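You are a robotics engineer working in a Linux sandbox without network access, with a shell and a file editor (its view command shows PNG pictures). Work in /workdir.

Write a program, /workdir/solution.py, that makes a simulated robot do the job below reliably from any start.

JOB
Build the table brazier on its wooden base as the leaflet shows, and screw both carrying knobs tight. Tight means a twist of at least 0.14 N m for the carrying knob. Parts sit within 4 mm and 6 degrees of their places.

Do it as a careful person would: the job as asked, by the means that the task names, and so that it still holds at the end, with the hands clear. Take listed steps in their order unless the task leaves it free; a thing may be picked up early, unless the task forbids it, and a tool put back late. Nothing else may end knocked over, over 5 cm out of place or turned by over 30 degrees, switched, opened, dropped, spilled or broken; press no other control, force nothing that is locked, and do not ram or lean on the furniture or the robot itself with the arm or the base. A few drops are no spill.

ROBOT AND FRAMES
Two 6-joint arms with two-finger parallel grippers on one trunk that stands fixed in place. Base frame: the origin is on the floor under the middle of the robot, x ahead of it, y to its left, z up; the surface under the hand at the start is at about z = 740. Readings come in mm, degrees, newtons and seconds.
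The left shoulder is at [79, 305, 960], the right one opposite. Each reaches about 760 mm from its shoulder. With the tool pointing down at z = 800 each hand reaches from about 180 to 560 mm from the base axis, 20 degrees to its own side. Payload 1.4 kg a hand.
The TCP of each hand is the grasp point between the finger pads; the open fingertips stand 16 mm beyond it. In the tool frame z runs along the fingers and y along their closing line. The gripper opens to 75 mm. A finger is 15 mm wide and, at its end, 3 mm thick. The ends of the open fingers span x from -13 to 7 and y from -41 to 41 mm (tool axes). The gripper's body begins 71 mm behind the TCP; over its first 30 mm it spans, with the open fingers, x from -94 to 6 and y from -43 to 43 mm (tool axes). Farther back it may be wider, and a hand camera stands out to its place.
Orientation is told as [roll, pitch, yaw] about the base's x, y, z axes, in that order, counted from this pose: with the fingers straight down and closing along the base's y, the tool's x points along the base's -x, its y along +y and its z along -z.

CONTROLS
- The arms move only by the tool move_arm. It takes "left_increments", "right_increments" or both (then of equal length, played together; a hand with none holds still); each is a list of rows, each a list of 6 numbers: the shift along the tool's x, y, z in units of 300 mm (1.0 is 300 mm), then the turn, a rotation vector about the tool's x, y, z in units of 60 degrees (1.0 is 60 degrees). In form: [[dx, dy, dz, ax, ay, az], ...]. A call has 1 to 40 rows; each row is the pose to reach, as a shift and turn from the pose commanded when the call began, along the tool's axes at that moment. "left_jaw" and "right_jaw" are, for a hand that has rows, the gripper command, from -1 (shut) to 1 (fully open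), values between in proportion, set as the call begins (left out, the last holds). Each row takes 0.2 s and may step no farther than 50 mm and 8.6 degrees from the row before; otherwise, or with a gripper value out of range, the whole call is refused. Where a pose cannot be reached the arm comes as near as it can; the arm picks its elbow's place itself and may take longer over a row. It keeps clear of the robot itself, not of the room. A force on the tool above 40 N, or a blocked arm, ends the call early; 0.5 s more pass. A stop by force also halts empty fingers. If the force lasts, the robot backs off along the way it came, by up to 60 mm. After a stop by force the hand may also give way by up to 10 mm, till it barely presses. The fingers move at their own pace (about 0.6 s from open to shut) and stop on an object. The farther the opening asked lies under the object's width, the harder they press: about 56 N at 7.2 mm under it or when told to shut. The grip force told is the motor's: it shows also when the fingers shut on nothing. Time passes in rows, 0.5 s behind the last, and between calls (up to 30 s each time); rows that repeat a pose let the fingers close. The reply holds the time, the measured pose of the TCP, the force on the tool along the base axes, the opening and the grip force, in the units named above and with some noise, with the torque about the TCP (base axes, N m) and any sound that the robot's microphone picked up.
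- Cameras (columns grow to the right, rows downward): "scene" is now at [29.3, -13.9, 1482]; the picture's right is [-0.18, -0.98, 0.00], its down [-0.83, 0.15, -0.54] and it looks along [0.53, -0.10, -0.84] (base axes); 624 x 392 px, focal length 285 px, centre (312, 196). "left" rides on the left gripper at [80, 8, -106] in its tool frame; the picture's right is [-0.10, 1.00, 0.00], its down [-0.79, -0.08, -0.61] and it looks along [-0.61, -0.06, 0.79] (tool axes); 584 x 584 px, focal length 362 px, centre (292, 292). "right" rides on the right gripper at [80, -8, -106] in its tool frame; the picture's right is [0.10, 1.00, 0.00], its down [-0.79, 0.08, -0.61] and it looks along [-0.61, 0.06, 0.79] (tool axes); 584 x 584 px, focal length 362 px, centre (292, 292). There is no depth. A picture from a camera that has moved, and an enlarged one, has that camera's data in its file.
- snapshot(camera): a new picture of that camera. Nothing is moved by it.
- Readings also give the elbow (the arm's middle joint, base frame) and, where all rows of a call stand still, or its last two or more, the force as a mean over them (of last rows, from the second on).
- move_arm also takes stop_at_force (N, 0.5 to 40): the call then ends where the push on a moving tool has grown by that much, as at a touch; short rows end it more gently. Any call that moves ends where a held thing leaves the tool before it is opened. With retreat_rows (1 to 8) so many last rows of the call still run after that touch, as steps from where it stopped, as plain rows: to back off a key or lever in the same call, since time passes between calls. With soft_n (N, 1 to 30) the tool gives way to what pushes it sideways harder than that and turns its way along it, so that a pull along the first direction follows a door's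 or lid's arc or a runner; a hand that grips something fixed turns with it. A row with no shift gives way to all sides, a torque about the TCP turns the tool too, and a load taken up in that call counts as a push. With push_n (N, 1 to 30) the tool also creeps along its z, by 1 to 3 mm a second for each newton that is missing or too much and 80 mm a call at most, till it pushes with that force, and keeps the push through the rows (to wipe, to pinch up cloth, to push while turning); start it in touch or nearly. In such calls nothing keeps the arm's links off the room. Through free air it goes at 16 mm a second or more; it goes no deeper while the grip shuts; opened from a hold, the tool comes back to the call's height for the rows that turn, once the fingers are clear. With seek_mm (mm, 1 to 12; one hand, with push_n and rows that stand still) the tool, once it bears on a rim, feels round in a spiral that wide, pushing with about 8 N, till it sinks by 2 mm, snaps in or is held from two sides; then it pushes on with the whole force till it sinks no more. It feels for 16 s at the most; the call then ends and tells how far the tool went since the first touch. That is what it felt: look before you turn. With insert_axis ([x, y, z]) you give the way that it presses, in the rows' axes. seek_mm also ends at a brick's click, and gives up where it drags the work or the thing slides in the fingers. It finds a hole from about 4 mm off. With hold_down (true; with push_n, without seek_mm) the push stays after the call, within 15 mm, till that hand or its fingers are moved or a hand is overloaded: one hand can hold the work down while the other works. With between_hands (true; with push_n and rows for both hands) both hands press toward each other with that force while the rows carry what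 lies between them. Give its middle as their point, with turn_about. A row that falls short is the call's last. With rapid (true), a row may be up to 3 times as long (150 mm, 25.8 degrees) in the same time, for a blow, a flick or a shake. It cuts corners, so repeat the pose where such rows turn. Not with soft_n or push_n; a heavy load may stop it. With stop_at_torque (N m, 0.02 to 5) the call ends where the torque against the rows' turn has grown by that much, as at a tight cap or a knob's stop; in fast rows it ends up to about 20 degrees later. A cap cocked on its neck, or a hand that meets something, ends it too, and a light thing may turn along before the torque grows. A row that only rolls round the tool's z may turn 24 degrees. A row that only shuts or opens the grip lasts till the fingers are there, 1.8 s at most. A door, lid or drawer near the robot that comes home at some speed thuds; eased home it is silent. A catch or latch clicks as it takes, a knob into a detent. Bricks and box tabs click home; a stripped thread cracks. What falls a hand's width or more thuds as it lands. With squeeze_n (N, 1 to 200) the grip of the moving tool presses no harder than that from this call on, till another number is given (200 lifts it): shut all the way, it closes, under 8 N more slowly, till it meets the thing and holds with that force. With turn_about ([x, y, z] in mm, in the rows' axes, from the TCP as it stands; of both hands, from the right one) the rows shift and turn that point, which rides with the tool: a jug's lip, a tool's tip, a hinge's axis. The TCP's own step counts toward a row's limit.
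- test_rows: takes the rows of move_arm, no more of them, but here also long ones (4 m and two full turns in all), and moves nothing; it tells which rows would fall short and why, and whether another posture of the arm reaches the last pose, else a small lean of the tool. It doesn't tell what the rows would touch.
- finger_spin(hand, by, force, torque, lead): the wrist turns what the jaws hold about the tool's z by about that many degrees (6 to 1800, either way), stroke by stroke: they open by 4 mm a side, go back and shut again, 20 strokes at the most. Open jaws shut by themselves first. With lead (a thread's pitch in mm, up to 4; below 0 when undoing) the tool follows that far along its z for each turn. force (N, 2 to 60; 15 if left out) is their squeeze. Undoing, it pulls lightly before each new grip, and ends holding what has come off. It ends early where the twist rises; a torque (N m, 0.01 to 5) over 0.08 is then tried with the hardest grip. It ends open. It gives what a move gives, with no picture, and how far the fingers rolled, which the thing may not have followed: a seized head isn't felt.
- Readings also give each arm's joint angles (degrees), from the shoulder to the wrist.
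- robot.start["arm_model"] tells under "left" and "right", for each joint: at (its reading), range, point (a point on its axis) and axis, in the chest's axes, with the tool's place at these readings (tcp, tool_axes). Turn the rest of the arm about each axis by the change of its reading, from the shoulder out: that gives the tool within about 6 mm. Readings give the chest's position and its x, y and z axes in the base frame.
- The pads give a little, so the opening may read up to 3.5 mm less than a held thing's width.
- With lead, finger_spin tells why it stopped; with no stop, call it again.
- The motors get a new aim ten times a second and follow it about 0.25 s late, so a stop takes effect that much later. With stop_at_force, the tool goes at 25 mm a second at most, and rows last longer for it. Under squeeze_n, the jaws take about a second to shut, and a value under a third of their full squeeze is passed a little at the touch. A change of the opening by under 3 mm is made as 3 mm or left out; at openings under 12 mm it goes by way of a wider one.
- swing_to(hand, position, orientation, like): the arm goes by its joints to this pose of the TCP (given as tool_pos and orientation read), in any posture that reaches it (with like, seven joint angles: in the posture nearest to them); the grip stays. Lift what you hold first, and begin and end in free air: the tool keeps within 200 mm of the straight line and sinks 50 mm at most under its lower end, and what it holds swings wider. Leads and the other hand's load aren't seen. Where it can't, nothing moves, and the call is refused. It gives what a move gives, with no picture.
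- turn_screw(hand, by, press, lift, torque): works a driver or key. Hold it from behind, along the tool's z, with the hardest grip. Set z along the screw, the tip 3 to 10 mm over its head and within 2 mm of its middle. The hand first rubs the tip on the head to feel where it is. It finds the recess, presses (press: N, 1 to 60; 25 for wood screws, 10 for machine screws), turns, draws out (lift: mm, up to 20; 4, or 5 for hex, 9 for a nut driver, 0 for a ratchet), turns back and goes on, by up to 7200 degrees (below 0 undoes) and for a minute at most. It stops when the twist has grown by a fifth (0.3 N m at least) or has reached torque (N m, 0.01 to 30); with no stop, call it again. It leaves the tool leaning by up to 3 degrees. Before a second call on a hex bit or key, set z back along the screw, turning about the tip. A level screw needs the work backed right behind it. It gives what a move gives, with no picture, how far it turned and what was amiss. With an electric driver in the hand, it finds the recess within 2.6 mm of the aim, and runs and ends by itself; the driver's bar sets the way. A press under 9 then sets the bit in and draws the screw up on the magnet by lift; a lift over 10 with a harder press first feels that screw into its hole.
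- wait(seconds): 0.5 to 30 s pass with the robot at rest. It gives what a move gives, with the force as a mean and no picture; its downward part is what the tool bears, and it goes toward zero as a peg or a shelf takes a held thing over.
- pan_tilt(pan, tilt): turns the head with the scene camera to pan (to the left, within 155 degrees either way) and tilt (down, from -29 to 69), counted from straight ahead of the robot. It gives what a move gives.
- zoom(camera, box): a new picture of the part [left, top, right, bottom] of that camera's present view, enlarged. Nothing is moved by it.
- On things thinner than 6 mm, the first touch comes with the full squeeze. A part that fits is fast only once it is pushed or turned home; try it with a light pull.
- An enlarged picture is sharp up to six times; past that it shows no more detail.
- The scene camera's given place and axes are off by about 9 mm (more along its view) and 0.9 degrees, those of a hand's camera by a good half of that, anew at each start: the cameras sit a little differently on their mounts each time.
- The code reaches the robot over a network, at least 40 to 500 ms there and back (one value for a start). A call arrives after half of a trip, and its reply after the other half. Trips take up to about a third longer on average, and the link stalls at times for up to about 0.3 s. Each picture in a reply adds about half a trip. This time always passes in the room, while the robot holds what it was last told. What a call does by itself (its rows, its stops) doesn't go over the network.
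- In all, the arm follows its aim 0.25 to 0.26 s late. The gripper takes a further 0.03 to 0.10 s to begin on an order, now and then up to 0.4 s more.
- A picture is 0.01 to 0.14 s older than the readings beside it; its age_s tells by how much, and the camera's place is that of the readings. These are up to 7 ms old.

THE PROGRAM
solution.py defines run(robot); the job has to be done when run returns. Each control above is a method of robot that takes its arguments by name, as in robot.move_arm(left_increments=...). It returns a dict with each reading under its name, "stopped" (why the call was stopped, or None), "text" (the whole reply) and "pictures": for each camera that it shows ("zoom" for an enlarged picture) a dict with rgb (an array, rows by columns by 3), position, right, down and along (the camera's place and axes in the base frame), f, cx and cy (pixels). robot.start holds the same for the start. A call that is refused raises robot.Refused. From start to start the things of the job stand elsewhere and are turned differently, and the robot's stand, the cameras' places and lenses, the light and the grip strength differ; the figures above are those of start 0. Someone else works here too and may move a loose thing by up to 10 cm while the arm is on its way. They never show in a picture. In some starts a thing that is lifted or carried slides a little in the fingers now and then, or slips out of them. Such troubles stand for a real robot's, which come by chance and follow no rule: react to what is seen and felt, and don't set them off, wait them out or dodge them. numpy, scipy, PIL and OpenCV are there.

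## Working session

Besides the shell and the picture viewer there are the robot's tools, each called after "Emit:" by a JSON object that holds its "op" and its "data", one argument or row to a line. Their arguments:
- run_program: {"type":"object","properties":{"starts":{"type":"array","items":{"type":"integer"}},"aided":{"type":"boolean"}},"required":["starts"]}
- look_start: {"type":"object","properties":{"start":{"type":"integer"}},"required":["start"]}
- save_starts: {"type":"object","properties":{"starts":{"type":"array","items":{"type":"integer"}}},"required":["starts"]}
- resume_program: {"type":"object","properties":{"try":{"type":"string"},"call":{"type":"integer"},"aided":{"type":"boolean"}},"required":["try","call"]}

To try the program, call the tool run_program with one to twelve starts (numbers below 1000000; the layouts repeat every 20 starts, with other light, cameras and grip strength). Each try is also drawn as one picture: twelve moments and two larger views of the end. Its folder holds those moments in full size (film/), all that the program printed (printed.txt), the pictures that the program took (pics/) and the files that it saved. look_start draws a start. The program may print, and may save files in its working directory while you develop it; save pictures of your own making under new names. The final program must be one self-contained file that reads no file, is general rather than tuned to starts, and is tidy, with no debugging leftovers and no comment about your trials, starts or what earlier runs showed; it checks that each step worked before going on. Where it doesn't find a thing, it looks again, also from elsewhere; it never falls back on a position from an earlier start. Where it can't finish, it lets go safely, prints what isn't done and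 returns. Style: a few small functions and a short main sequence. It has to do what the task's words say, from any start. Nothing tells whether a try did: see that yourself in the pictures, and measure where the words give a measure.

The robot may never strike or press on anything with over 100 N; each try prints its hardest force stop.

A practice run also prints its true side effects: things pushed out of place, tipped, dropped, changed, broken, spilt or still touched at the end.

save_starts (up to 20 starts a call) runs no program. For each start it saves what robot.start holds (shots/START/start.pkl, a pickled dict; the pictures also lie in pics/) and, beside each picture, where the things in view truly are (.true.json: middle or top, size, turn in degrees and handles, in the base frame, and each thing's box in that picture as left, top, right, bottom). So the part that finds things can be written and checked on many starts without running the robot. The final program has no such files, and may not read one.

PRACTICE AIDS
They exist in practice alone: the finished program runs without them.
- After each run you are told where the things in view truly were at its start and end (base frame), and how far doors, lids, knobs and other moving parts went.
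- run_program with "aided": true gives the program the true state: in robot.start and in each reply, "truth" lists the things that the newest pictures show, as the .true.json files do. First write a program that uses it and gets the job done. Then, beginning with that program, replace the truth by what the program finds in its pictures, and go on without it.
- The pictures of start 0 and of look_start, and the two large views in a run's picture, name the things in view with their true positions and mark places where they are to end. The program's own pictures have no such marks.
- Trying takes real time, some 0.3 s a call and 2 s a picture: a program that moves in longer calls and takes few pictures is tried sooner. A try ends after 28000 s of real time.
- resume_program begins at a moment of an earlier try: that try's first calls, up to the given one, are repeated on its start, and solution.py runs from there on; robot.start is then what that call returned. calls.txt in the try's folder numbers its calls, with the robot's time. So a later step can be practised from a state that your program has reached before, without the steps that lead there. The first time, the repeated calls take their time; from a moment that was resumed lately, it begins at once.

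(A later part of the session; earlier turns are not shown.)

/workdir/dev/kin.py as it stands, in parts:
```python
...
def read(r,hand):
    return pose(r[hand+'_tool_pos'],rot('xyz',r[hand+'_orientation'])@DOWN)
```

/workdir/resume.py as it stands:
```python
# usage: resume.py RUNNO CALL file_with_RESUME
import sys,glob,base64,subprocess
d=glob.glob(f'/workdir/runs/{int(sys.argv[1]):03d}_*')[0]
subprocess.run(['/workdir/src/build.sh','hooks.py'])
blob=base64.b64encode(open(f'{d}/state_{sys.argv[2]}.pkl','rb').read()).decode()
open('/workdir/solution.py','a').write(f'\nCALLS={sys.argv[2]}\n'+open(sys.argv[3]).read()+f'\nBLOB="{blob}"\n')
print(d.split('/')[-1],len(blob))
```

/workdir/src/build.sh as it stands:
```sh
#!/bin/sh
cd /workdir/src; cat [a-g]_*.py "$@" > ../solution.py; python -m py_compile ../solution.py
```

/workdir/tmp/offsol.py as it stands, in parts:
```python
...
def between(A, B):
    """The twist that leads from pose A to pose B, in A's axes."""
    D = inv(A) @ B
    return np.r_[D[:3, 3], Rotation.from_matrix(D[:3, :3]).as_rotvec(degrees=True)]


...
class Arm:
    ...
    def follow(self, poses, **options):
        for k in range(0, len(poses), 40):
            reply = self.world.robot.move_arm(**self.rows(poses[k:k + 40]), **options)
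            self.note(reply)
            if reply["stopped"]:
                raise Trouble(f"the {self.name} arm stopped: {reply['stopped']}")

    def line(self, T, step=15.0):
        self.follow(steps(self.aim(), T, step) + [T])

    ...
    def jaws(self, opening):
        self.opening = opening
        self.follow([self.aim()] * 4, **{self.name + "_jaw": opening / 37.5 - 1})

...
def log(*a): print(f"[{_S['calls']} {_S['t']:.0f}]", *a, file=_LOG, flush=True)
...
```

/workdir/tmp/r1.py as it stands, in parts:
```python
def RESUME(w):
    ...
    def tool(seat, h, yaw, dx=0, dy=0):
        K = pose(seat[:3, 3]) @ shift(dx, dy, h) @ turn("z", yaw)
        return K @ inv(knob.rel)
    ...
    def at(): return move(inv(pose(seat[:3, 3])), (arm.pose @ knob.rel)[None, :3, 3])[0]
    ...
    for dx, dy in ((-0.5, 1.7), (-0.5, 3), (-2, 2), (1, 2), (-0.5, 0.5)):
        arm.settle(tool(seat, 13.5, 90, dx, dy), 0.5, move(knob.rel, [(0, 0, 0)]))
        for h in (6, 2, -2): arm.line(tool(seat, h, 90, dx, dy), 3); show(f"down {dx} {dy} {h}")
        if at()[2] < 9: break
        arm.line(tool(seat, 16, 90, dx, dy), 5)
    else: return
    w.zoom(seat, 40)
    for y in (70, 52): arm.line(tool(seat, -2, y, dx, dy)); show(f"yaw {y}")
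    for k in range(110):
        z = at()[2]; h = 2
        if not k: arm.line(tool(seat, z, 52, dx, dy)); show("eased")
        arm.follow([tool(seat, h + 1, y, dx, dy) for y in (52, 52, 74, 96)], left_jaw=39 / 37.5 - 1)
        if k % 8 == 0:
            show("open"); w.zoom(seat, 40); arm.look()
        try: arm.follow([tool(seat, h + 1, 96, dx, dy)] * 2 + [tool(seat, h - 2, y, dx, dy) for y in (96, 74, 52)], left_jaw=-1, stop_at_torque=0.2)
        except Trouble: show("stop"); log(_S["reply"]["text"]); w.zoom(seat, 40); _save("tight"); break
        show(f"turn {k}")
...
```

```bash
cd /workdir/runs/016*; cut -c1-150 log.txt | sed -n '15,$p' | grep -v "^right" | head -90
```

```text
[539 1005] down -0.5 1.7 6 knob [0.6 2.  9.1] lag [ 0.6 -0.5 -2.9  0.   0.   0. ] F [-0.1, -0.4, 1.7] T [0.02, 0.04, 0.04] w 30.4
[540 1007] down -0.5 1.7 2 knob [0.  2.4 7.4] lag [ 0.1 -0.2 -5.1 -0.2 -0.1  0.1] F [-0.5, -0.9, 1.5] T [0.02, 0.07, -0.03] w 30.4
[541 1008] down -0.5 1.7 -2 knob [-0.2  2.2  4.1] lag [ 0.3 -0.1 -5.8 -0.3 -0.1  0.1] F [0.2, 0.3, 3.6] T [0.15, 0.25, -0.01] w 30.4
[543 1010] yaw 70 knob [-0.3  1.3  4.1] lag [ 1.1  0.1 -5.9  0.  -0.  -0.8] F [-0.8, -0.6, 1.2] T [0.14, 0.44, 0.07] w 30.4
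[544 1011] yaw 52 knob [-0.4  1.2  4. ] lag [ 0.7  0.2 -5.8  0.2  0.3 -0.8] F [-0.3, 0.1, 1.6] T [0.18, 0.41, 0.03] w 30.4
[545 1012] eased knob [-0.6  1.5  4.5] lag [ 0.8  0.7 -0.2  0.1  0.3 -0.8] F [-1.3, 0.0, -1.1] T [0.01, 0.21, 0.02] w 30.4
[546 1014] open knob [-1.6  2.   2.4] lag [ 0.5  1.3  0.9 -0.7 -0.3  0. ] F [2.0, -0.1, -0.7] T [-0.03, -0.01, -0.1] w 39.5
[549 1017] turn 0 knob [-0.6  2.3  1.9] lag [ 0.1  1.  -1.6 -0.1  0.2 -0.6] F [-8.2, 0.9, 0.5] T [0.16, -0.24, 0.11] w 30.4
[551 1020] turn 1 knob [-0.2  2.1  2.1] lag [ 0.2  0.5 -1.8 -0.2  0.  -0.6] F [-5.1, 2.2, 0.7] T [-0.06, -0.04, 0.09] w 30.4
[553 1024] turn 2 knob [-0.7  2.4  2.9] lag [ 0.2  0.9 -2.6 -0.4  0.1 -0.8] F [-7.3, 1.1, 0.1] T [0.02, -0.06, 0.12] w 30.4
[555 1027] turn 3 knob [0.3 2.  2. ] lag [-0.1  0.2 -1.6 -0.   0.1 -0.6] F [5.0, -2.3, 0.3] T [0.19, 0.29, 0.1] w 30.0
[557 1031] turn 4 knob [-0.2  2.   2. ] lag [ 0.2  0.6 -1.8  0.1  0.1 -1.3] F [-3.6, 0.6, 0.6] T [0.49, 0.74, 0.11] w 30.0
[559 1034] turn 5 knob [-0.2  2.4  1.8] lag [-0.1  0.7 -1.5 -0.1  0.1 -0.5] F [-7.0, 2.0, 0.2] T [0.09, 0.07, 0.13] w 30.0
[561 1038] turn 6 knob [-0.4  2.2  2.2] lag [ 0.1  0.7 -1.9 -0.1  0.1 -1. ] F [-9.2, 0.5, 1.0] T [0.18, -0.06, 0.09] w 30.0
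[563 1041] turn 7 knob [-1.1  1.7  1.3] lag [ 1.   0.9 -1.  -0.3  0.1 -0.4] F [-10.1, 3.0, 0.8] T [-0.31, -0.38, 0.12] w 30.4
[564 1043] open knob [-1.4  2.5  3.1] lag [ 0.   1.   0.3 -0.6 -0.2  0.2] F [4.6, -0.3, -1.2] T [0.05, 0.03, -0.07] w 39.1
[567 1046] turn 8 knob [-1.1  2.7  2.2] lag [ 0.1  1.7 -1.9 -0.1  0.2 -0.7] F [-4.9, 0.2, 0.3] T [0.07, 0.09, 0.14] w 30.4
[569 1049] turn 9 knob [-0.6  1.9  2.2] lag [ 0.6  0.8 -2.  -0.   0.  -0.5] F [-1.9, -0.2, 0.5] T [-0.03, -0.09, 0.1] w 30.4
[571 1053] turn 10 knob [0.8 2.8 2.5] lag [-1.1  0.2 -2.2  0.1  0.  -0.4] F [5.8, -1.9, 0.6] T [0.08, 0.27, 0.11] w 30.4
[573 1056] turn 11 knob [-1.   1.9  2.2] lag [ 0.7  1.  -1.9 -0.3  0.2 -0.4] F [-8.8, 1.6, 0.9] T [0.02, -0.12, 0.09] w 30.4
[575 1059] turn 12 knob [-0.6  2.5  2.3] lag [ 0.1  1.  -2.  -0.2 -0.1 -0.5] F [-6.8, 1.0, 0.9] T [0.11, -0.01, 0.14] w 30.4
[577 1063] turn 13 knob [-0.1  2.8  2. ] lag [-0.6  1.  -1.8  0.1  0.1 -1.1] F [-0.1, -1.7, -0.1] T [0.29, 0.46, 0.12] w 30.4
[579 1066] turn 14 knob [-0.6  3.1  0.5] lag [-0.7  1.6 -0.2 -0.1  0.4 -0.9] F [-10.4, 0.5, 0.2] T [0.15, -0.37, 0.12] w 30.4
[581 1070] turn 15 knob [-0.   2.   1.5] lag [ 0.2  0.5 -1.3  0.1 -0.1 -0.6] F [-6.6, 1.4, 3.4] T [0.11, 0.44, 0.09] w 30.4
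[582 1071] open knob [-1.1  2.2  2.2] lag [ 0.2  1.   1.2 -0.4 -0.1  0.2] F [8.0, -0.7, -2.7] T [-0.01, 0.15, -0.08] w 39.1
[585 1074] turn 16 knob [0.7 3.1 2.1] lag [-1.3  0.6 -1.8  0.1  0.1 -0.7] F [7.4, -2.2, -0.1] T [0.32, 0.71, 0.14] w 30.0
[587 1077] turn 17 knob [0.1 1.9 2.2] lag [ 0.1  0.3 -1.9  0.1  0.1 -0.9] F [6.1, -1.8, 0.3] T [0.31, 0.65, 0.15] w 30.0
[589 1081] turn 18 knob [-1.   2.4  1.6] lag [ 0.3  1.3 -1.3 -0.3  0.1 -0.5] F [-7.8, 1.4, 0.4] T [0.04, -0.06, 0.11] w 30.0
[591 1084] turn 19 knob [-0.9  2.4  1.6] lag [ 0.   1.2 -1.2 -0.2  0.4 -0.4] F [-8.7, 2.3, 1.4] T [0.24, -0.21, 0.11] w 30.0
[593 1088] turn 20 knob [-0.8  2.1  2. ] lag [ 0.5  0.9 -1.7 -0.3  0.  -0.4] F [-7.0, 1.2, 0.2] T [-0.05, 0.04, 0.11] w 30.0
[595 1091] turn 21 knob [0.5 2.3 2.3] lag [-0.3  0.1 -2.  -0.1 -0.1 -0.6] F [7.9, -1.8, 0.3] T [0.19, 0.46, 0.12] w 30.0
[597 1094] turn 22 knob [-1.3  2.3  1.5] lag [ 0.6  1.4 -1.2 -0.3  0.  -0.3] F [-8.4, 2.7, -0.1] T [-0.08, -0.09, 0.1] w 30.4
[599 1098] turn 23 knob [0.3 1.8 2.4] lag [ 0.2  0.1 -2.1  0.1 -0.1 -0.4] F [4.8, -0.9, 0.9] T [0.15, 0.31, 0.14] w 30.4
[600 1100] open knob [-2.   2.   2.8] lag [ 0.3  1.7  0.5 -0.5 -0.1  0.3] F [-1.0, 1.3, 0.4] T [-0.03, 0.03, -0.04] w 39.5
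[603 1102] turn 24 knob [0.1 2.1 2.2] lag [ 0.1  0.5 -2.   0.2 -0.2 -0.9] F [-1.7, 0.4, 1.5] T [0.33, 0.45, 0.14] w 30.4
[605 1106] turn 25 knob [-0.6  1.8  2.2] lag [ 0.4  0.7 -1.9 -0.1  0.3 -0.9] F [-1.6, 2.2, 0.3] T [0.08, 0.2, 0.11] w 30.4
[607 1109] turn 26 knob [-0.5  2.2  1.5] lag [ 0.   0.9 -1.2 -0.1  0.3 -1. ] F [-4.8, 0.8, -0.1] T [0.45, 0.56, 0.14] w 30.0
[609 1113] turn 27 knob [-0.5  2.2  1.7] lag [ 0.4  0.9 -1.4 -0.1 -0.1 -0.2] F [-8.1, 3.4, 1.9] T [-0.02, -0.06, 0.1] w 30.0
[611 1116] turn 28 knob [-0.5  1.9  1.4] lag [ 0.6  0.6 -1.1 -0.2  0.  -1.1] F [-2.9, 0.5, -0.4] T [0.2, 0.53, 0.13] w 30.0
[613 1120] turn 29 knob [-0.3  1.5  1.2] lag [ 0.7  0.5 -1.   0.2  0.  -0.7] F [3.8, -0.3, 0.8] T [0.12, 0.62, 0.03] w 30.0
[615 1124] turn 30 knob [-0.8  2.1  1.7] lag [ 0.5  0.9 -1.4 -0.3  0.1 -0.3] F [-7.5, 1.6, 0.5] T [0.03, -0.1, 0.14] w 30.0
[617 1127] turn 31 knob [-0.8  2.   2. ] lag [ 0.4  0.9 -1.7 -0.2  0.3 -0.4] F [-8.6, 3.6, 0.9] T [0.05, -0.19, 0.07] w 30.0
[618 1128] open knob [-1.8  2.3  2.3] lag [ 0.1  1.4  1.1 -0.7 -0.1  0.3] F [6.3, -0.6, -3.8] T [0.03, -0.09, -0.06] w 39.1
[621 1131] turn 32 knob [-0.1  2.   1.7] lag [ 0.3  0.4 -1.5 -0.  -0.1 -0.7] F [2.3, -1.6, 0.3] T [0.09, 0.27, 0.15] w 30.0
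[623 1135] turn 33 knob [-1.   2.6  1. ] lag [ 0.3  1.5 -0.7 -0.2  0.  -0.3] F [-8.3, 1.1, -1.4] T [0.14, -0.1, 0.09] w 30.0
[625 1138] turn 34 knob [-0.3  3.1  2. ] lag [-0.7  1.3 -1.7 -0.1  0.2 -0.6] F [-6.8, 1.3, -0.2] T [0.27, 0.07, 0.16] w 30.4
[627 1142] turn 35 knob [-0.4  2.3  1.8] lag [-0.   0.9 -1.5 -0.   0.2 -0.9] F [-3.4, -0.3, 2.6] T [0.21, 0.19, 0.1] w 30.4
[629 1145] turn 36 knob [-0.7  2.5  2.1] lag [ 0.1  1.2 -1.8 -0.2  0.1 -0.8] F [-3.2, 1.3, 0.1] T [-0.01, 0.08, 0.11] w 30.4
[631 1148] turn 37 knob [-0.1  2.9  0.9] lag [-0.6  1.  -0.6 -0.1  0.1 -0.8] F [-3.5, 0.6, -0.2] T [0.16, 0.18, 0.14] w 30.4
[633 1152] turn 38 knob [1.1 3.5 1.2] lag [-1.9  0.5 -0.9  0.1  0.1 -0.8] F [5.8, -3.5, -0.1] T [0.18, 0.43, 0.13] w 30.0
[635 1156] turn 39 knob [0.4 1.8 2. ] lag [ 0.   0.1 -1.7  0.2  0.  -0.5] F [4.8, -1.0, 0.6] T [0.36, 0.61, 0.13] w 30.0
[636 1157] open knob [-1.9  3.4  2.2] lag [-1.1  1.5  1.1 -0.5 -0.2  0.1] F [6.4, -1.0, -0.9] T [0.05, 0.1, -0.08] w 39.1
[639 1160] turn 40 knob [-0.1  3.1  1.5] lag [-1.   1.1 -1.2 -0.1  0.3 -0.6] F [-6.4, 1.0, -0.4] T [0.14, 0.02, 0.12] w 30.0
[641 1163] turn 41 knob [1.2 3.4 1.3] lag [-1.9  0.5 -1.   0.3  0.1 -0.9] F [5.4, -2.2, -0.2] T [0.32, 0.59, 0.13] w 30.0
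[643 1167] turn 42 knob [1.  3.8 1.4] lag [-1.9  0.8 -1.1  0.1 -0.1 -0.6] F [-5.7, 0.5, 3.2] T [0.14, 0.2, 0.13] w 30.0
[645 1170] turn 43 knob [-0.7  2.4  1.8] lag [ 0.3  1.1 -1.6 -0.1 -0.1 -0.7] F [-1.3, 0.8, 0.7] T [-0.1, 0.21, 0.1] w 30.0
[647 1174] turn 44 knob [-0.1  2.3  1.5] lag [ 0.1  0.7 -1.3 -0.  -0.2 -0.7] F [-3.3, 0.4, 0.8] T [0.13, 0.36, 0.12] w 30.0
[649 1177] turn 45 knob [0.6 3.  2.1] lag [-1.2  0.6 -1.8  0.2  0.1 -0.7] F [5.3, -2.9, -0.6] T [0.43, 0.54, 0.11] w 30.0
[651 1181] turn 46 knob [1.1 2.9 1.6] lag [-1.2  0.  -1.3 -0.   0.  -0.5] F [7.1, -1.2, 0.2] T [0.11, 0.16, 0.12] w 30.0
[653 1184] turn 47 knob [-0.6  3.1  1.7] lag [-0.4  1.3 -1.4 -0.3  0.  -0.6] F [-7.5, 1.3, -0.2] T [0.2, -0.11, 0.11] w 30.4
[654 1186] open knob [-1.5  4.3  1.7] lag [-1.9  0.9  1.6 -0.6 -0.2  0.1] F [5.4, -1.1, -1.8] T [0.06, 0.03, -0.08] w 39.1
[657 1188] turn 48 knob [0.7 3.2 1.2] lag [-1.3  0.6 -0.9 -0.1 -0.  -1.4] F [-4.3, 0.4, 0.6] T [0.03, 0.05, 0.27] w 30.4
[659 1192] STOP stopped in row 5 (left hand): the torque grew by the amount asked; the commanded pose is now the measured one
[659 1192] stop knob [-0.2  4.5  1.5] lag [0. 0. 0. 0. 0. 0.] F [2.8, -1.6, -0.4] T [0.13, 0.16, -0.09] w 30.0
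[659 1192] time_s: 1191.8
left_tool_pos: [397.9, 178.7, 803.5]
left_orientation: [-2.7, 0.0, 87.0]
left_wrist_force: [2.8, -1.6, -0.4]
left_wrist_torque: [0.13, 0.16, -0.09]
left_width: 30.0
left_grip_force: 59.9
left_joint angles: [13.1, 26.3, 0.0, 114.8, 36.2, 90.5, 100.0]
left_elbow: [194.0, 268.9, 1197.0]
left joints allow a turn about the tool's z of: [230.0, -10.0]
chest position: [-0.2, -0.0, 960.0]
chest axes: [[1.0, 0.0, 0.0], [0.0, 1.0, 0.0], [0.0, 0.0, 1.0]]
head pan, tilt: [0.0, 55.9]
stopped in row 5 (left hand): the torque grew by the amount asked; the commanded pose is now the measured one
[660 1192] CHECKPOINT tight 660
[660 1192] cpu 4.323957527
```

```bash
cd /workdir; python - <<'EOF'
s=open('tmp/r1.py').read()
s=s[:s.index("    for k in range(110)")]+'''    h = 1
    def stroke(ask):
        arm.follow([tool(seat, h, y, dx, dy) for y in (52, 74, 96)], left_jaw=38 / 37.5 - 1)
        arm.follow([tool(seat, h, y, dx, dy) for y in (96, 96, 74, 52)], left_jaw=ask / 37.5 - 1)
        r = _S["reply"]; log("ask", ask, "w", arm.width, r["left_grip_force"], "lag", between(arm.command, arm.told)[5].round(2), "T", r["left_wrist_torque"][2], "at", at())
        return r["left_wrist_torque"][2]
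    arm.line(tool(seat, at()[2], 52, dx, dy)); n = 0
    for k in range(75):
        n = n + 1 if stroke((31, 30.5, 30, 29.5)[k // 4] if k < 16 else 30) > 0.19 else 0
        if n == 3 or arm.width < 27: break
    for ask in (31, 30.5, 29): stroke(ask)
    arm.follow([tool(seat, h, y, dx, dy) for y in (52, 74, 96)], left_jaw=38 / 37.5 - 1); arm.jaws(0)
    for y in np.arange(96, 52, -1.5):
        arm.follow([tool(seat, h, y, dx, dy)]); r = _S["reply"]
        log("slow", y, "yaw", r["left_orientation"][2], "lag", between(arm.command, arm.told)[5].round(2), "T", r["left_wrist_torque"][2], r["text"].split("\\n")[-1][:80])
'''
open('tmp/r1.py','w').write(s)
EOF
python resume.py 11 502 tmp/r1.py
```

```text
011_start33 181984
```

Emit:
{"op": "resume_program", "data": {
  "try": "011_start33",
  "call": 502
}}

```text
start 33: the program ran to its end; ended at 1218 s after 176 calls; force stops 0; side effects: grill knob0 is still touched; picture: runs/017_start33/film.png
truly, at the start (base frame, mm): brazier base middle [540.0, 36.0, 763.0], turned -97.0 degrees; firebrick middle [348.0, 450.0, 751.0], turned 139.0 degrees; firebrick middle [336.0, 105.0, 751.0], turned -103.0 degrees; firebrick middle [310.0, -198.0, 751.0], turned -6.0 degrees; firebrick middle [300.0, -346.0, 751.0], turned -97.0 degrees; notched end plate middle [506.0, 364.0, 792.0], turned -82.0 degrees; side plate middle [597.0, 377.0, 781.0], turned -82.0 degrees; notched end plate middle [551.0, 370.0, 792.0], turned -82.0 degrees; side plate middle [642.0, 383.0, 781.0], turned -82.0 degrees; grill bar middle [418.0, -300.0, 767.0], turned -103.0 degrees; grill bar middle [457.0, -309.0, 767.0], turned -103.0 degrees; grill bar middle [496.0, -318.0, 767.0], turned -103.0 degrees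; grill bar middle [535.0, -327.0, 767.0], turned -103.0 degrees; grill bar middle [574.0, -336.0, 767.0], turned -103.0 degrees; grill bar middle [613.0, -345.0, 767.0], turned -103.0 degrees; carrying knob middle [334.0, 275.0, 758.0], turned 90.0 degrees
truly, at the end (base frame, mm): brazier base middle [394.0, 28.0, 763.0], turned -90.0 degrees; firebrick middle [428.0, 78.0, 775.0], turned 90.0 degrees; firebrick middle [359.0, 79.0, 775.0], turned -90.0 degrees; firebrick middle [430.0, -23.0, 775.0], turned 90.0 degrees; firebrick middle [359.0, -22.0, 775.0], turned 90.0 degrees; notched end plate middle [393.0, -78.0, 806.0], turned -1.0 degrees; side plate middle [468.0, 27.0, 805.0], turned -90.0 degrees; notched end plate middle [394.0, 134.0, 806.0], turned -1.0 degrees; side plate middle [579.0, 373.0, 781.0], turned -91.0 degrees; grill bar middle [418.0, -300.0, 767.0], turned -103.0 degrees; grill bar middle [457.0, -309.0, 767.0], turned -103.0 degrees; grill bar middle [496.0, -318.0, 767.0], turned -103.0 degrees; grill bar middle [535.0, -327.0, 767.0], turned -103.0 degrees; grill bar middle [574.0, -336.0, 767.0], turned -103.0 degrees; grill bar middle [613.0, -345.0, 767.0], turned -103.0 degrees; carrying knob middle [395.0, 178.0, 779.0], turned -179.0 degrees
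```

```bash
cd /workdir/runs/017*; cut -c1-130 log.txt | sed -n '15,$p' | grep -v "^right" | sed 's/^\[[0-9 ]*\]//' | awk 'NR<24 || NR>46' | head -90
```

```text
 down -0.5 1.7 6 knob [-0.4  2.3  5.3] lag [ 0.8 -1.6 -1.9  0.2 -0.3 -0.3] F [0.2, -1.2, 0.5] T [0.03, 0.05, 0.05] w 30.4
 down -0.5 1.7 2 knob [-0.4  2.4  4.3] lag [ 0.8 -1.7 -4.9  0.2 -0.4 -0.3] F [0.4, -0.4, 3.5] T [0.13, 0.25, 0.02] w 30.4
 down -0.5 1.7 -2 knob [-0.3  2.5  4. ] lag [ 0.6 -2.  -8.6  0.2 -0.3 -0.3] F [0.0, -0.3, 6.1] T [0.22, 0.36, 0.07] w 30.
 yaw 70 knob [-0.3  2.6  4. ] lag [ 0.1 -1.6 -8.6  0.3  0.1 -0.4] F [-6.2, -0.2, 4.2] T [0.24, -0.07, 0.09] w 30.4
 yaw 52 knob [-0.4  1.5  4. ] lag [ 0.7 -1.7 -8.5  0.3  0.5 -0.4] F [-2.5, 0.4, 4.2] T [0.19, 0.08, 0.03] w 30.4
 ask 31 w 30.8 59.0 lag -1.77 T 0.15 at [ 0.2  3.2 -2.6]
 ask 31 w 31.5 3.1 lag -0.26 T 0.12 at [-1.1  2.9 -2.4]
 ask 31 w 30.8 56.6 lag -0.86 T 0.13 at [-0.5  2.7 -2.5]
 ask 31 w 31.5 5.2 lag -0.47 T 0.14 at [-0.   3.1 -2.5]
 ask 30.5 w 31.5 6.1 lag -0.56 T 0.08 at [ 0.5  4.  -2.3]
 ask 30.5 w 31.5 5.9 lag -0.47 T 0.12 at [ 0.1  3.3 -3. ]
 ask 30.5 w 31.5 5.9 lag -0.55 T 0.11 at [-1.3  2.6 -2.7]
 ask 30.5 w 31.5 5.5 lag -0.65 T 0.11 at [-1.2  2.4 -2.5]
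 ask 30 w 31.2 7.9 lag -0.26 T 0.13 at [-1.3  2.  -3. ]
 ask 30 w 31.2 7.3 lag -0.56 T 0.1 at [-1.1  2.4 -3.1]
 ask 30 w 31.2 6.9 lag -0.26 T 0.1 at [-1.5  2.  -3.1]
 ask 30 w 31.2 6.8 lag -0.46 T 0.09 at [-0.7  1.8 -3. ]
 ask 29.5 w 31.2 10.6 lag -0.27 T 0.12 at [-2.1  1.8 -3. ]
 ask 29.5 w 31.2 11.9 lag -0.66 T 0.12 at [-1.3  2.1 -3.2]
 ask 29.5 w 31.2 13.0 lag -0.56 T 0.13 at [ 0.3  3.1 -2.3]
 ask 29.5 w 31.2 11.6 lag -0.38 T 0.15 at [-1.1  2.1 -2.8]
 ask 30 w 31.2 6.1 lag -0.56 T 0.06 at [-1.3  2.5 -2.4]
 ask 30 w 31.2 5.8 lag -0.68 T 0.12 at [-2.1  1.8 -2.6]
 ask 30 w 31.2 5.8 lag -0.67 T 0.12 at [-2.4  1.6 -2.3]
 ask 30 w 31.2 7.5 lag -0.26 T -0.02 at [-2.6 -0.1 -2.8]
 ask 30 w 31.2 7.6 lag -0.37 T 0.15 at [-3.4 -0.2 -2.2]
 ask 30 w 31.2 5.9 lag -0.76 T 0.13 at [-2.6  1.6 -3.1]
 ask 30 w 31.2 7.0 lag -0.77 T 0.12 at [-3.2  1.1 -2.4]
 ask 30 w 31.2 6.8 lag -0.36 T 0.1 at [-2.5  0.2 -2.7]
 ask 30 w 31.2 7.2 lag -0.55 T 0.09 at [-1.7  0.5 -2.2]
 ask 30 w 31.2 7.1 lag -0.46 T 0.16 at [-1.5  0.3 -2.4]
 ask 30 w 31.2 6.9 lag -0.67 T 0.11 at [-3.   0.2 -2.1]
 ask 30 w 31.2 7.9 lag -0.17 T 0.12 at [-3.4 -0.1 -1.9]
 ask 30 w 31.2 8.7 lag -1.15 T 0.2 at [-2.2  1.7 -1.8]
 ask 30 w 31.5 6.7 lag -1.35 T 0.2 at [-0.6  1.6 -1.6]
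 ask 30 w 30.8 10.8 lag -2.05 T 0.26 at [ 0.1  3.9 -1.9]
 ask 31 w 31.5 3.7 lag -1.17 T 0.16 at [-1.3  1.9 -2.1]
 ask 30.5 w 31.2 4.5 lag -1.25 T 0.17 at [-1.3  1.3 -1.6]
 ask 29 w 30.8 15.3 lag -2.23 T 0.26 at [ 0.2  3.4 -2.1]
 slow 96.0 yaw 97.8 lag -0.03 T 0.0 head pan, tilt: [0.0, 55.9]
 slow 94.5 yaw 97.6 lag -1.33 T 0.15 head pan, tilt: [0.0, 55.9]
 slow 93.0 yaw 97.4 lag -2.62 T 0.46 head pan, tilt: [0.0, 55.9]
 slow 91.5 yaw 97.1 lag -3.83 T 0.54 head pan, tilt: [0.0, 55.9]
 slow 90.0 yaw 96.4 lag -4.64 T 0.65 head pan, tilt: [0.0, 55.9]
 slow 88.5 yaw 94.9 lag -4.64 T 0.76 head pan, tilt: [0.0, 55.9]
 slow 87.0 yaw 93.5 lag -4.74 T 0.65 head pan, tilt: [0.0, 55.9]
 slow 85.5 yaw 91.8 lag -4.53 T 0.62 head pan, tilt: [0.0, 55.9]
 slow 84.0 yaw 90.4 lag -4.63 T 0.61 head pan, tilt: [0.0, 55.9]
 slow 82.5 yaw 88.3 lag -4.01 T 0.65 head pan, tilt: [0.0, 55.9]
 slow 81.0 yaw 87.1 lag -4.3 T 0.47 head pan, tilt: [0.0, 55.9]
 slow 79.5 yaw 84.6 lag -3.31 T 0.53 head pan, tilt: [0.0, 55.9]
 slow 78.0 yaw 83.4 lag -3.59 T 0.48 head pan, tilt: [0.0, 55.9]
 slow 76.5 yaw 82.1 lag -3.79 T 0.6 head pan, tilt: [0.0, 55.9]
 slow 75.0 yaw 81.4 lag -4.59 T 0.56 head pan, tilt: [0.0, 55.9]
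 slow 73.5 yaw 80.4 lag -5.09 T 0.83 head pan, tilt: [0.0, 55.9]
 slow 72.0 yaw 79.3 lag -5.5 T 0.72 head pan, tilt: [0.0, 55.9]
 slow 70.5 yaw 78.3 lag -5.99 T 0.86 head pan, tilt: [0.0, 55.9]
 slow 69.0 yaw 77.0 lag -6.19 T 0.86 head pan, tilt: [0.0, 55.9]
 slow 67.5 yaw 76.0 lag -6.69 T 0.96 head pan, tilt: [0.0, 55.9]
 slow 66.0 yaw 73.9 lag -6.09 T 0.8 head pan, tilt: [0.0, 55.9]
 slow 64.5 yaw 71.7 lag -5.38 T 0.89 head pan, tilt: [0.0, 55.9]
 slow 63.0 yaw 70.2 lag -5.37 T 0.74 head pan, tilt: [0.0, 55.9]
 slow 61.5 yaw 67.7 lag -4.37 T 0.65 head pan, tilt: [0.0, 55.9]
 slow 60.0 yaw 66.1 lag -4.26 T 0.6 head pan, tilt: [0.0, 55.9]
 slow 58.5 yaw 64.7 lag -4.36 T 0.47 head pan, tilt: [0.0, 55.9]
 slow 57.0 yaw 62.5 lag -3.65 T 0.38 head pan, tilt: [0.0, 55.9]
 slow 55.5 yaw 61.0 lag -3.65 T 0.45 head pan, tilt: [0.0, 55.9]
 slow 54.0 yaw 59.9 lag -4.05 T 0.53 head pan, tilt: [0.0, 55.9]
 slow 52.5 yaw 59.1 lag -4.75 T 0.57 head pan, tilt: [0.0, 55.9]
 cpu 3.682392705
```

```bash
cd /workdir; ls; wc -l src/*; cat src/build.sh; cat src/a_geometry.py src/b_models.py
```

```text
__pycache__
dev
mont.py
pics
resume.py
runs
shots
solution.py
src
start0
tmp
  128 src/a_geometry.py
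  145 src/b_models.py
    2 src/build.sh
  171 src/c_fitting.py
  242 src/d_world.py
   82 src/e_search.py
  377 src/f_steps.py
   83 src/hooks.py
 1230 total
#!/bin/sh
cd /workdir/src; cat [a-g]_*.py "$@" > ../solution.py; python -m py_compile ../solution.py
"""Builds the table brazier: firebricks, end plates, side plates, grill bars, carrying knobs.

Things are found by colour in the head camera's picture and then measured by fitting a model
of their edges to the pictures. The same fits calibrate the arms and the cameras. The base and
the racks are slid into reach where the hands cannot work on them; the racks are slid back.

Lengths are in mm, angles in degrees, poses are 4 x 4 matrices. A part's own x runs along its
length, its y across the faces that are gripped and its z upward.
"""
from itertools import product

import cv2
import numpy as np
from numpy.linalg import norm
from scipy.ndimage import maximum_filter1d
from scipy.spatial import ConvexHull
from scipy.spatial.transform import Rotation

TABLE = 740.0


class Trouble(Exception):
    """A step did not come out as it should."""


# ---------------------------------------------------------------- poses

def pose(position, axes=np.eye(3)):
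    T = np.eye(4)
    T[:3, :3], T[:3, 3] = axes, position
    return T


def shift(x=0.0, y=0.0, z=0.0):
    return pose((x, y, z))


def turn(axis, angle):
    i, j = {"x": (1, 2), "y": (2, 0), "z": (0, 1)}[axis]
    T = np.eye(4)
    T[i, i] = T[j, j] = np.cos(np.radians(angle))
    T[j, i] = np.sin(np.radians(angle))
    T[i, j] = -T[j, i]
    return T


def inv(T):
    return pose(-T[:3, :3].T @ T[:3, 3], T[:3, :3].T)


def move(T, points):
    return np.asarray(points, float) @ T[:3, :3].T + T[:3, 3]


def twist(x):
    """The pose of a shift x[:3] and a rotation vector x[3:]."""
    return pose(x[:3], Rotation.from_rotvec(x[3:], degrees=True).as_matrix())


def between(A, B):
    """The twist that leads from pose A to pose B, in A's axes."""
    D = inv(A) @ B
    return np.r_[D[:3, 3], Rotation.from_matrix(D[:3, :3]).as_rotvec(degrees=True)]


def steps(A, B, length, angle=7.0):
    """Poses on the straight way from A to B, without A."""
    x = between(A, B)
    n = int(max(norm(x[:3]) / length, norm(x[3:]) / angle)) + 1
    return [A @ twist(x * k / n) for k in range(1, n + 1)]


def on_table(x, y, yaw):
    return shift(x, y, TABLE) @ turn("z", yaw)


def yaw_of(T):
    return np.degrees(np.arctan2(T[1, 0], T[0, 0]))


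def spread(*deviations):
    return np.diag(np.square(deviations, dtype=float))


def slope(function, n):
    """Derivative at zero of a function from n numbers to a pose."""
    T = function(np.zeros(n))
    return np.array([between(T, function(e * 1e-3)) * 1e3 for e in np.eye(n)]).T


# ---------------------------------------------------------------- kinematics

DOWN = turn("y", 180)
LINKS = np.array([264.0, 252.25, 74.0])
WRIST_TO_TCP = np.array([44.0, 0.0, 166.33])
JOINT_LOW = np.array([-135, -80, 23, -70, -80, -117])
JOINT_HIGH = np.array([135, 112, 155, 100, 80, 117])


def hub(side):
    return np.array([60.0, 300.0 * side, 960.0])


def joint_places(side, q):
    """Where the shoulder, the elbow and the two wrist joints are."""
    lean = np.radians(np.cumsum(q[1:4]))
    out, up = (np.r_[0, np.cumsum(LINKS * f(lean))] for f in (np.sin, np.cos))
    return hub(side) + move(turn("z", q[0]), np.c_[20 + out, 0 * out, up])


def forward(side, q):
    wrist = turn("z", q[0]) @ turn("y", sum(q[1:4])) @ turn("x", q[4]) @ turn("z", q[5])
    return pose(joint_places(side, q)[-1]) @ wrist @ pose(WRIST_TO_TCP)


def joints(side, T):
    """Joint angles for a tool pose; out of reach, the elbow comes out straight."""
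    w = move(T, -WRIST_TO_TCP) - hub(side)
    swing = np.degrees(np.arctan2(w[1], w[0]))
    R = turn("z", -swing) @ T
    pitch = np.arctan2(R[0, 2], R[2, 2]) % (2 * np.pi)
    u, v = norm(w[:2]) - 20 - LINKS[2] * np.sin(pitch), w[2] - LINKS[2] * np.cos(pitch)
    bend = np.arccos(np.clip((u * u + v * v - LINKS[:2] @ LINKS[:2]) / (2 * LINKS[:2].prod()), -1, 1))
    lift = np.arctan2(u, v) - np.arctan2(LINKS[1] * np.sin(bend), LINKS[0] + LINKS[1] * np.cos(bend))
    rest = [lift, bend, pitch - lift - bend, -np.arcsin(np.clip(R[1, 2], -1, 1)), np.arctan2(R[1, 0], R[1, 1])]
    return np.r_[swing, np.degrees(rest)]


# ---------------------------------------------------------------- models of the things

PLAIN, WOOD, STEEL, GREEN, DARK = (0, 0, 0), (0, 1, 0), (0, -1, 0), (0, 0, 1), (-1, 0, 0)
YELLOW, BROWN = (0, 0.9, 0.4), (-0.7, 0.7, 0)
EDGE_SAMPLE = np.dtype([(name, float, 3) for name in ("at", "along", "face1", "face2", "tint")] + [("weight", float)])


class Shape:
    """Convex solids with samples along their edges. A tint tells how a solid differs from its
    background in brightness, warmth and greenness."""

    def __init__(self, solids, planes, edges):
        self.solids, self.planes, self.edges = solids, planes, edges

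    def inside(self, points, own=-1):
        return np.any([((points @ h[:, :3].T + h[:, 3]).max(1) < -1e-3) & (own != k)
                       for k, h in enumerate(self.planes)], 0)

    def hides(self, eye, points):
        hidden = np.zeros(len(points), bool)
        for h in self.planes:
            a, b = h[:, :3] @ eye + h[:, 3] + 0.15, points @ h[:, :3].T + h[:, 3] + 0.15
            k = np.flatnonzero(~((a > 0) & (b > 0)).any(1))
            t = a / np.where(np.abs(a - b[k]) < 1e-9, 1e-9, a - b[k])
            hidden[k] |= np.where(a > 0, t, 0).max(1) < np.where(b[k] > 0, t, 1).min(1)
        return hidden

    def placed(self, T):
        edges = self.edges.copy()
        edges["at"] = move(T, edges["at"])
        for name in ("along", "face1", "face2"):
            edges[name] = edges[name] @ T[:3, :3].T
        return Shape([move(T, s) for s in self.solids], [h @ inv(T) for h in self.planes], edges)

    def untinted(self):
        edges = self.edges.copy()
        edges["tint"] = 0
        return Shape(self.solids, self.planes, edges)

    def __add__(self, other):
        return Shape(self.solids + other.solids, self.planes + other.planes, np.r_[self.edges, other.edges])


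def shape_of(*groups, spacing=3.0):
    """A shape from (tint, solids) groups, without the edges where solids merge."""
    solids, planes, rows, owner = [], [], [], []
    for tint, corners in ((tint, corners) for tint, group in groups for corners in group):
        hull = ConvexHull(corners)
        for i, m in product(range(len(hull.simplices)), range(3)):
            j = hull.neighbors[i, m]
            faces = hull.equations[[i, j], :3]
            if j > i and faces[0] @ faces[1] < 0.9999:
                a, b = corners[np.delete(hull.simplices[i], m)]
                length = norm(b - a)
                n = max(1, round(length / spacing))
                rows += [(a + (k + 0.5) / n * (b - a), (b - a) / length, *faces, tint, length / n / spacing)
                         for k in range(n)]
                owner += [len(solids)] * n
        solids.append(corners)
        planes.append(np.unique(hull.equations.round(5), axis=0))
    shape = Shape(solids, planes, np.array(rows, EDGE_SAMPLE))
    at, face1, face2, owner = shape.edges["at"], shape.edges["face1"], shape.edges["face2"], np.array(owner)
    merged = shape.inside(at + 0.1 * (face1 + face2))
    for a, b in ((face1, face2), (face2, face1)):
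        beyond = b - a * (a * b).sum(1)[:, None]
        beyond = at + 0.4 * beyond / norm(beyond, axis=1)[:, None]
        merged |= shape.inside(beyond - 0.1 * a, owner) & ~shape.inside(beyond + 0.1 * a, owner)
    return Shape(solids, planes, shape.edges[~merged])


def box(xs, ys, zs):
    return np.array(list(product(xs, ys, zs)), float)


def block(x, y, bottom, top):
    return box((-x, x), (-y, y), (bottom, top))


def lathe(*profile, n=24):
    angles = np.arange(n) * 2 * np.pi / n
    return np.array([[r * np.cos(a), r * np.sin(a), z] for r, z in profile for a in angles])


def tooth(x0, x1, root, tip, cut0, cut1, cut_height, half=1.5):
    """A piece of plate from x0 to x1 whose corners at the tip are cut off."""
    shoulder = tip - np.sign(tip - root) * cut_height
    corners = [(x0, root), (x1, root), (x1, shoulder), (x1 - cut1, tip), (x0 + cut0, tip), (x0, shoulder)]
    return np.array([[x, y, z] for x, z in corners for y in (-half, half)], float)


def mirrored(solids, xs=(1, -1), ys=(1, -1)):
    return [s * (x, y, 1) for s in solids for x in xs for y in ys]


def base_shape():
    ways = np.array([w for w in product((0, 1, 2.4), repeat=3) if w.count(1) and sum(w) < 3.5])
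    corner = (170, 91, 6) + 5 * ways / norm(ways, axis=1)[:, None]
    board = np.vstack(mirrored([corner, corner * (1, 1, -1)])) + (0, 0, 11)
    holders = [tooth(108, 112, 24, 46, 2.3, 0, 4, 45), tooth(100, 104, 24, 46, 0, 2.3, 4, 45)]
    ridges = [tooth(3, 7, 24, 30, 0, 2, 4, 96)[:, [1, 0, 2]], tooth(63, 67, 24, 30, 2, 0, 4, 96)[:, [1, 0, 2]],
              box((-1, 1), (8, 62), (24, 28))]
    lug = tooth(87, 91, 24, 38, 2.5, 0, 5, 6)[:, [1, 0, 2]] + (106, 0, 0)
    stud = lathe((4, 22), (4, 38), n=12) + (150, 0, 0)
    fittings = mirrored(holders + [stud], ys=[1]) + mirrored(ridges, xs=[1]) + mirrored([lug])
    return shape_of((WOOD, [board]), (STEEL, [block(118, 92, 22, 24)]), (PLAIN, fittings))


def end_plate_shape():
    teeth = [tooth(23 * k - 5.9, 23 * k + 5.9, 77, 84, 1.2, 1.2, 2.6) for k in range(-2, 3)]
    ends = mirrored([tooth(63.1, 71.8, 77, 84, 1.2, 2, 3), tooth(76.2, 86, 43.5, 84, 2, 0, 4)], ys=[1])
    return shape_of((PLAIN, [block(86, 1.5, 0, 43.5), block(71.8, 1.5, 43.5, 77)] + teeth + ends))


def side_plate_shape():
    feet = [tooth(-103.8, 103.8, 34.5, 0, 3.4, 3.4, 3.5)] + mirrored([tooth(108.2, 120, 34.5, 0, 3.4, 0, 3.5)], ys=[1])
    vents = [block(2.5, 1.9, 22, 44) + (25 * k, 0, 0) for k in range(-3, 4)]
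    return shape_of((GREEN, [block(120, 1.5, 34.5, 62)] + feet), ((0, 0, -1), vents))


def plate_rack_shape():
    blocks = [box((36, 60), (y + 2 * s, y + 13 * s), (10, 30)) for y in (23, 69) for s in (1, -1)]
    return shape_of((WOOD, [block(70, 92, 0, 10)]), (PLAIN, mirrored(blocks)))


def bar_rack_shape():
    return shape_of((WOOD, [block(80, 112, 0, 8)]), (PLAIN, mirrored([box((59, 75), (-112, 112), (8, 26.5))], ys=[1])))


FINGER = [(13.5, 6.7, -5.5, 2.75), (-13.7, 7.4, -25.8, 6.9), (-49.6, 8.5, -47.2, 20.5), (-64.5, 6.2, -62, 26)]
GRIPPER_BODY = box((-94, 8), (-75, 75), (-100, -60))
HAND_CAMERA = box((55, 110), (-30, 30), (-140, -88))


def finger_solids(width):
    """The fingers in the tool's frame, from their sections (z, front x, back x, thickness)."""
    cuts = [np.array([[x, width / 2 + y, z] for x, y in ((front, 0), (front, thick), (back, 0), (back, 0.8 * thick))])
            for z, front, back, thick in FINGER]
    return mirrored([np.vstack(cuts[k:k + 2]) for k in range(3)], xs=[1])


def hand_points(width):
    """Points of the open hand that have to stay clear of things."""
    return np.vstack(finger_solids(width) + [box((-94, -44, 6), (-45, 0, 45), [-71]), HAND_CAMERA])
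```

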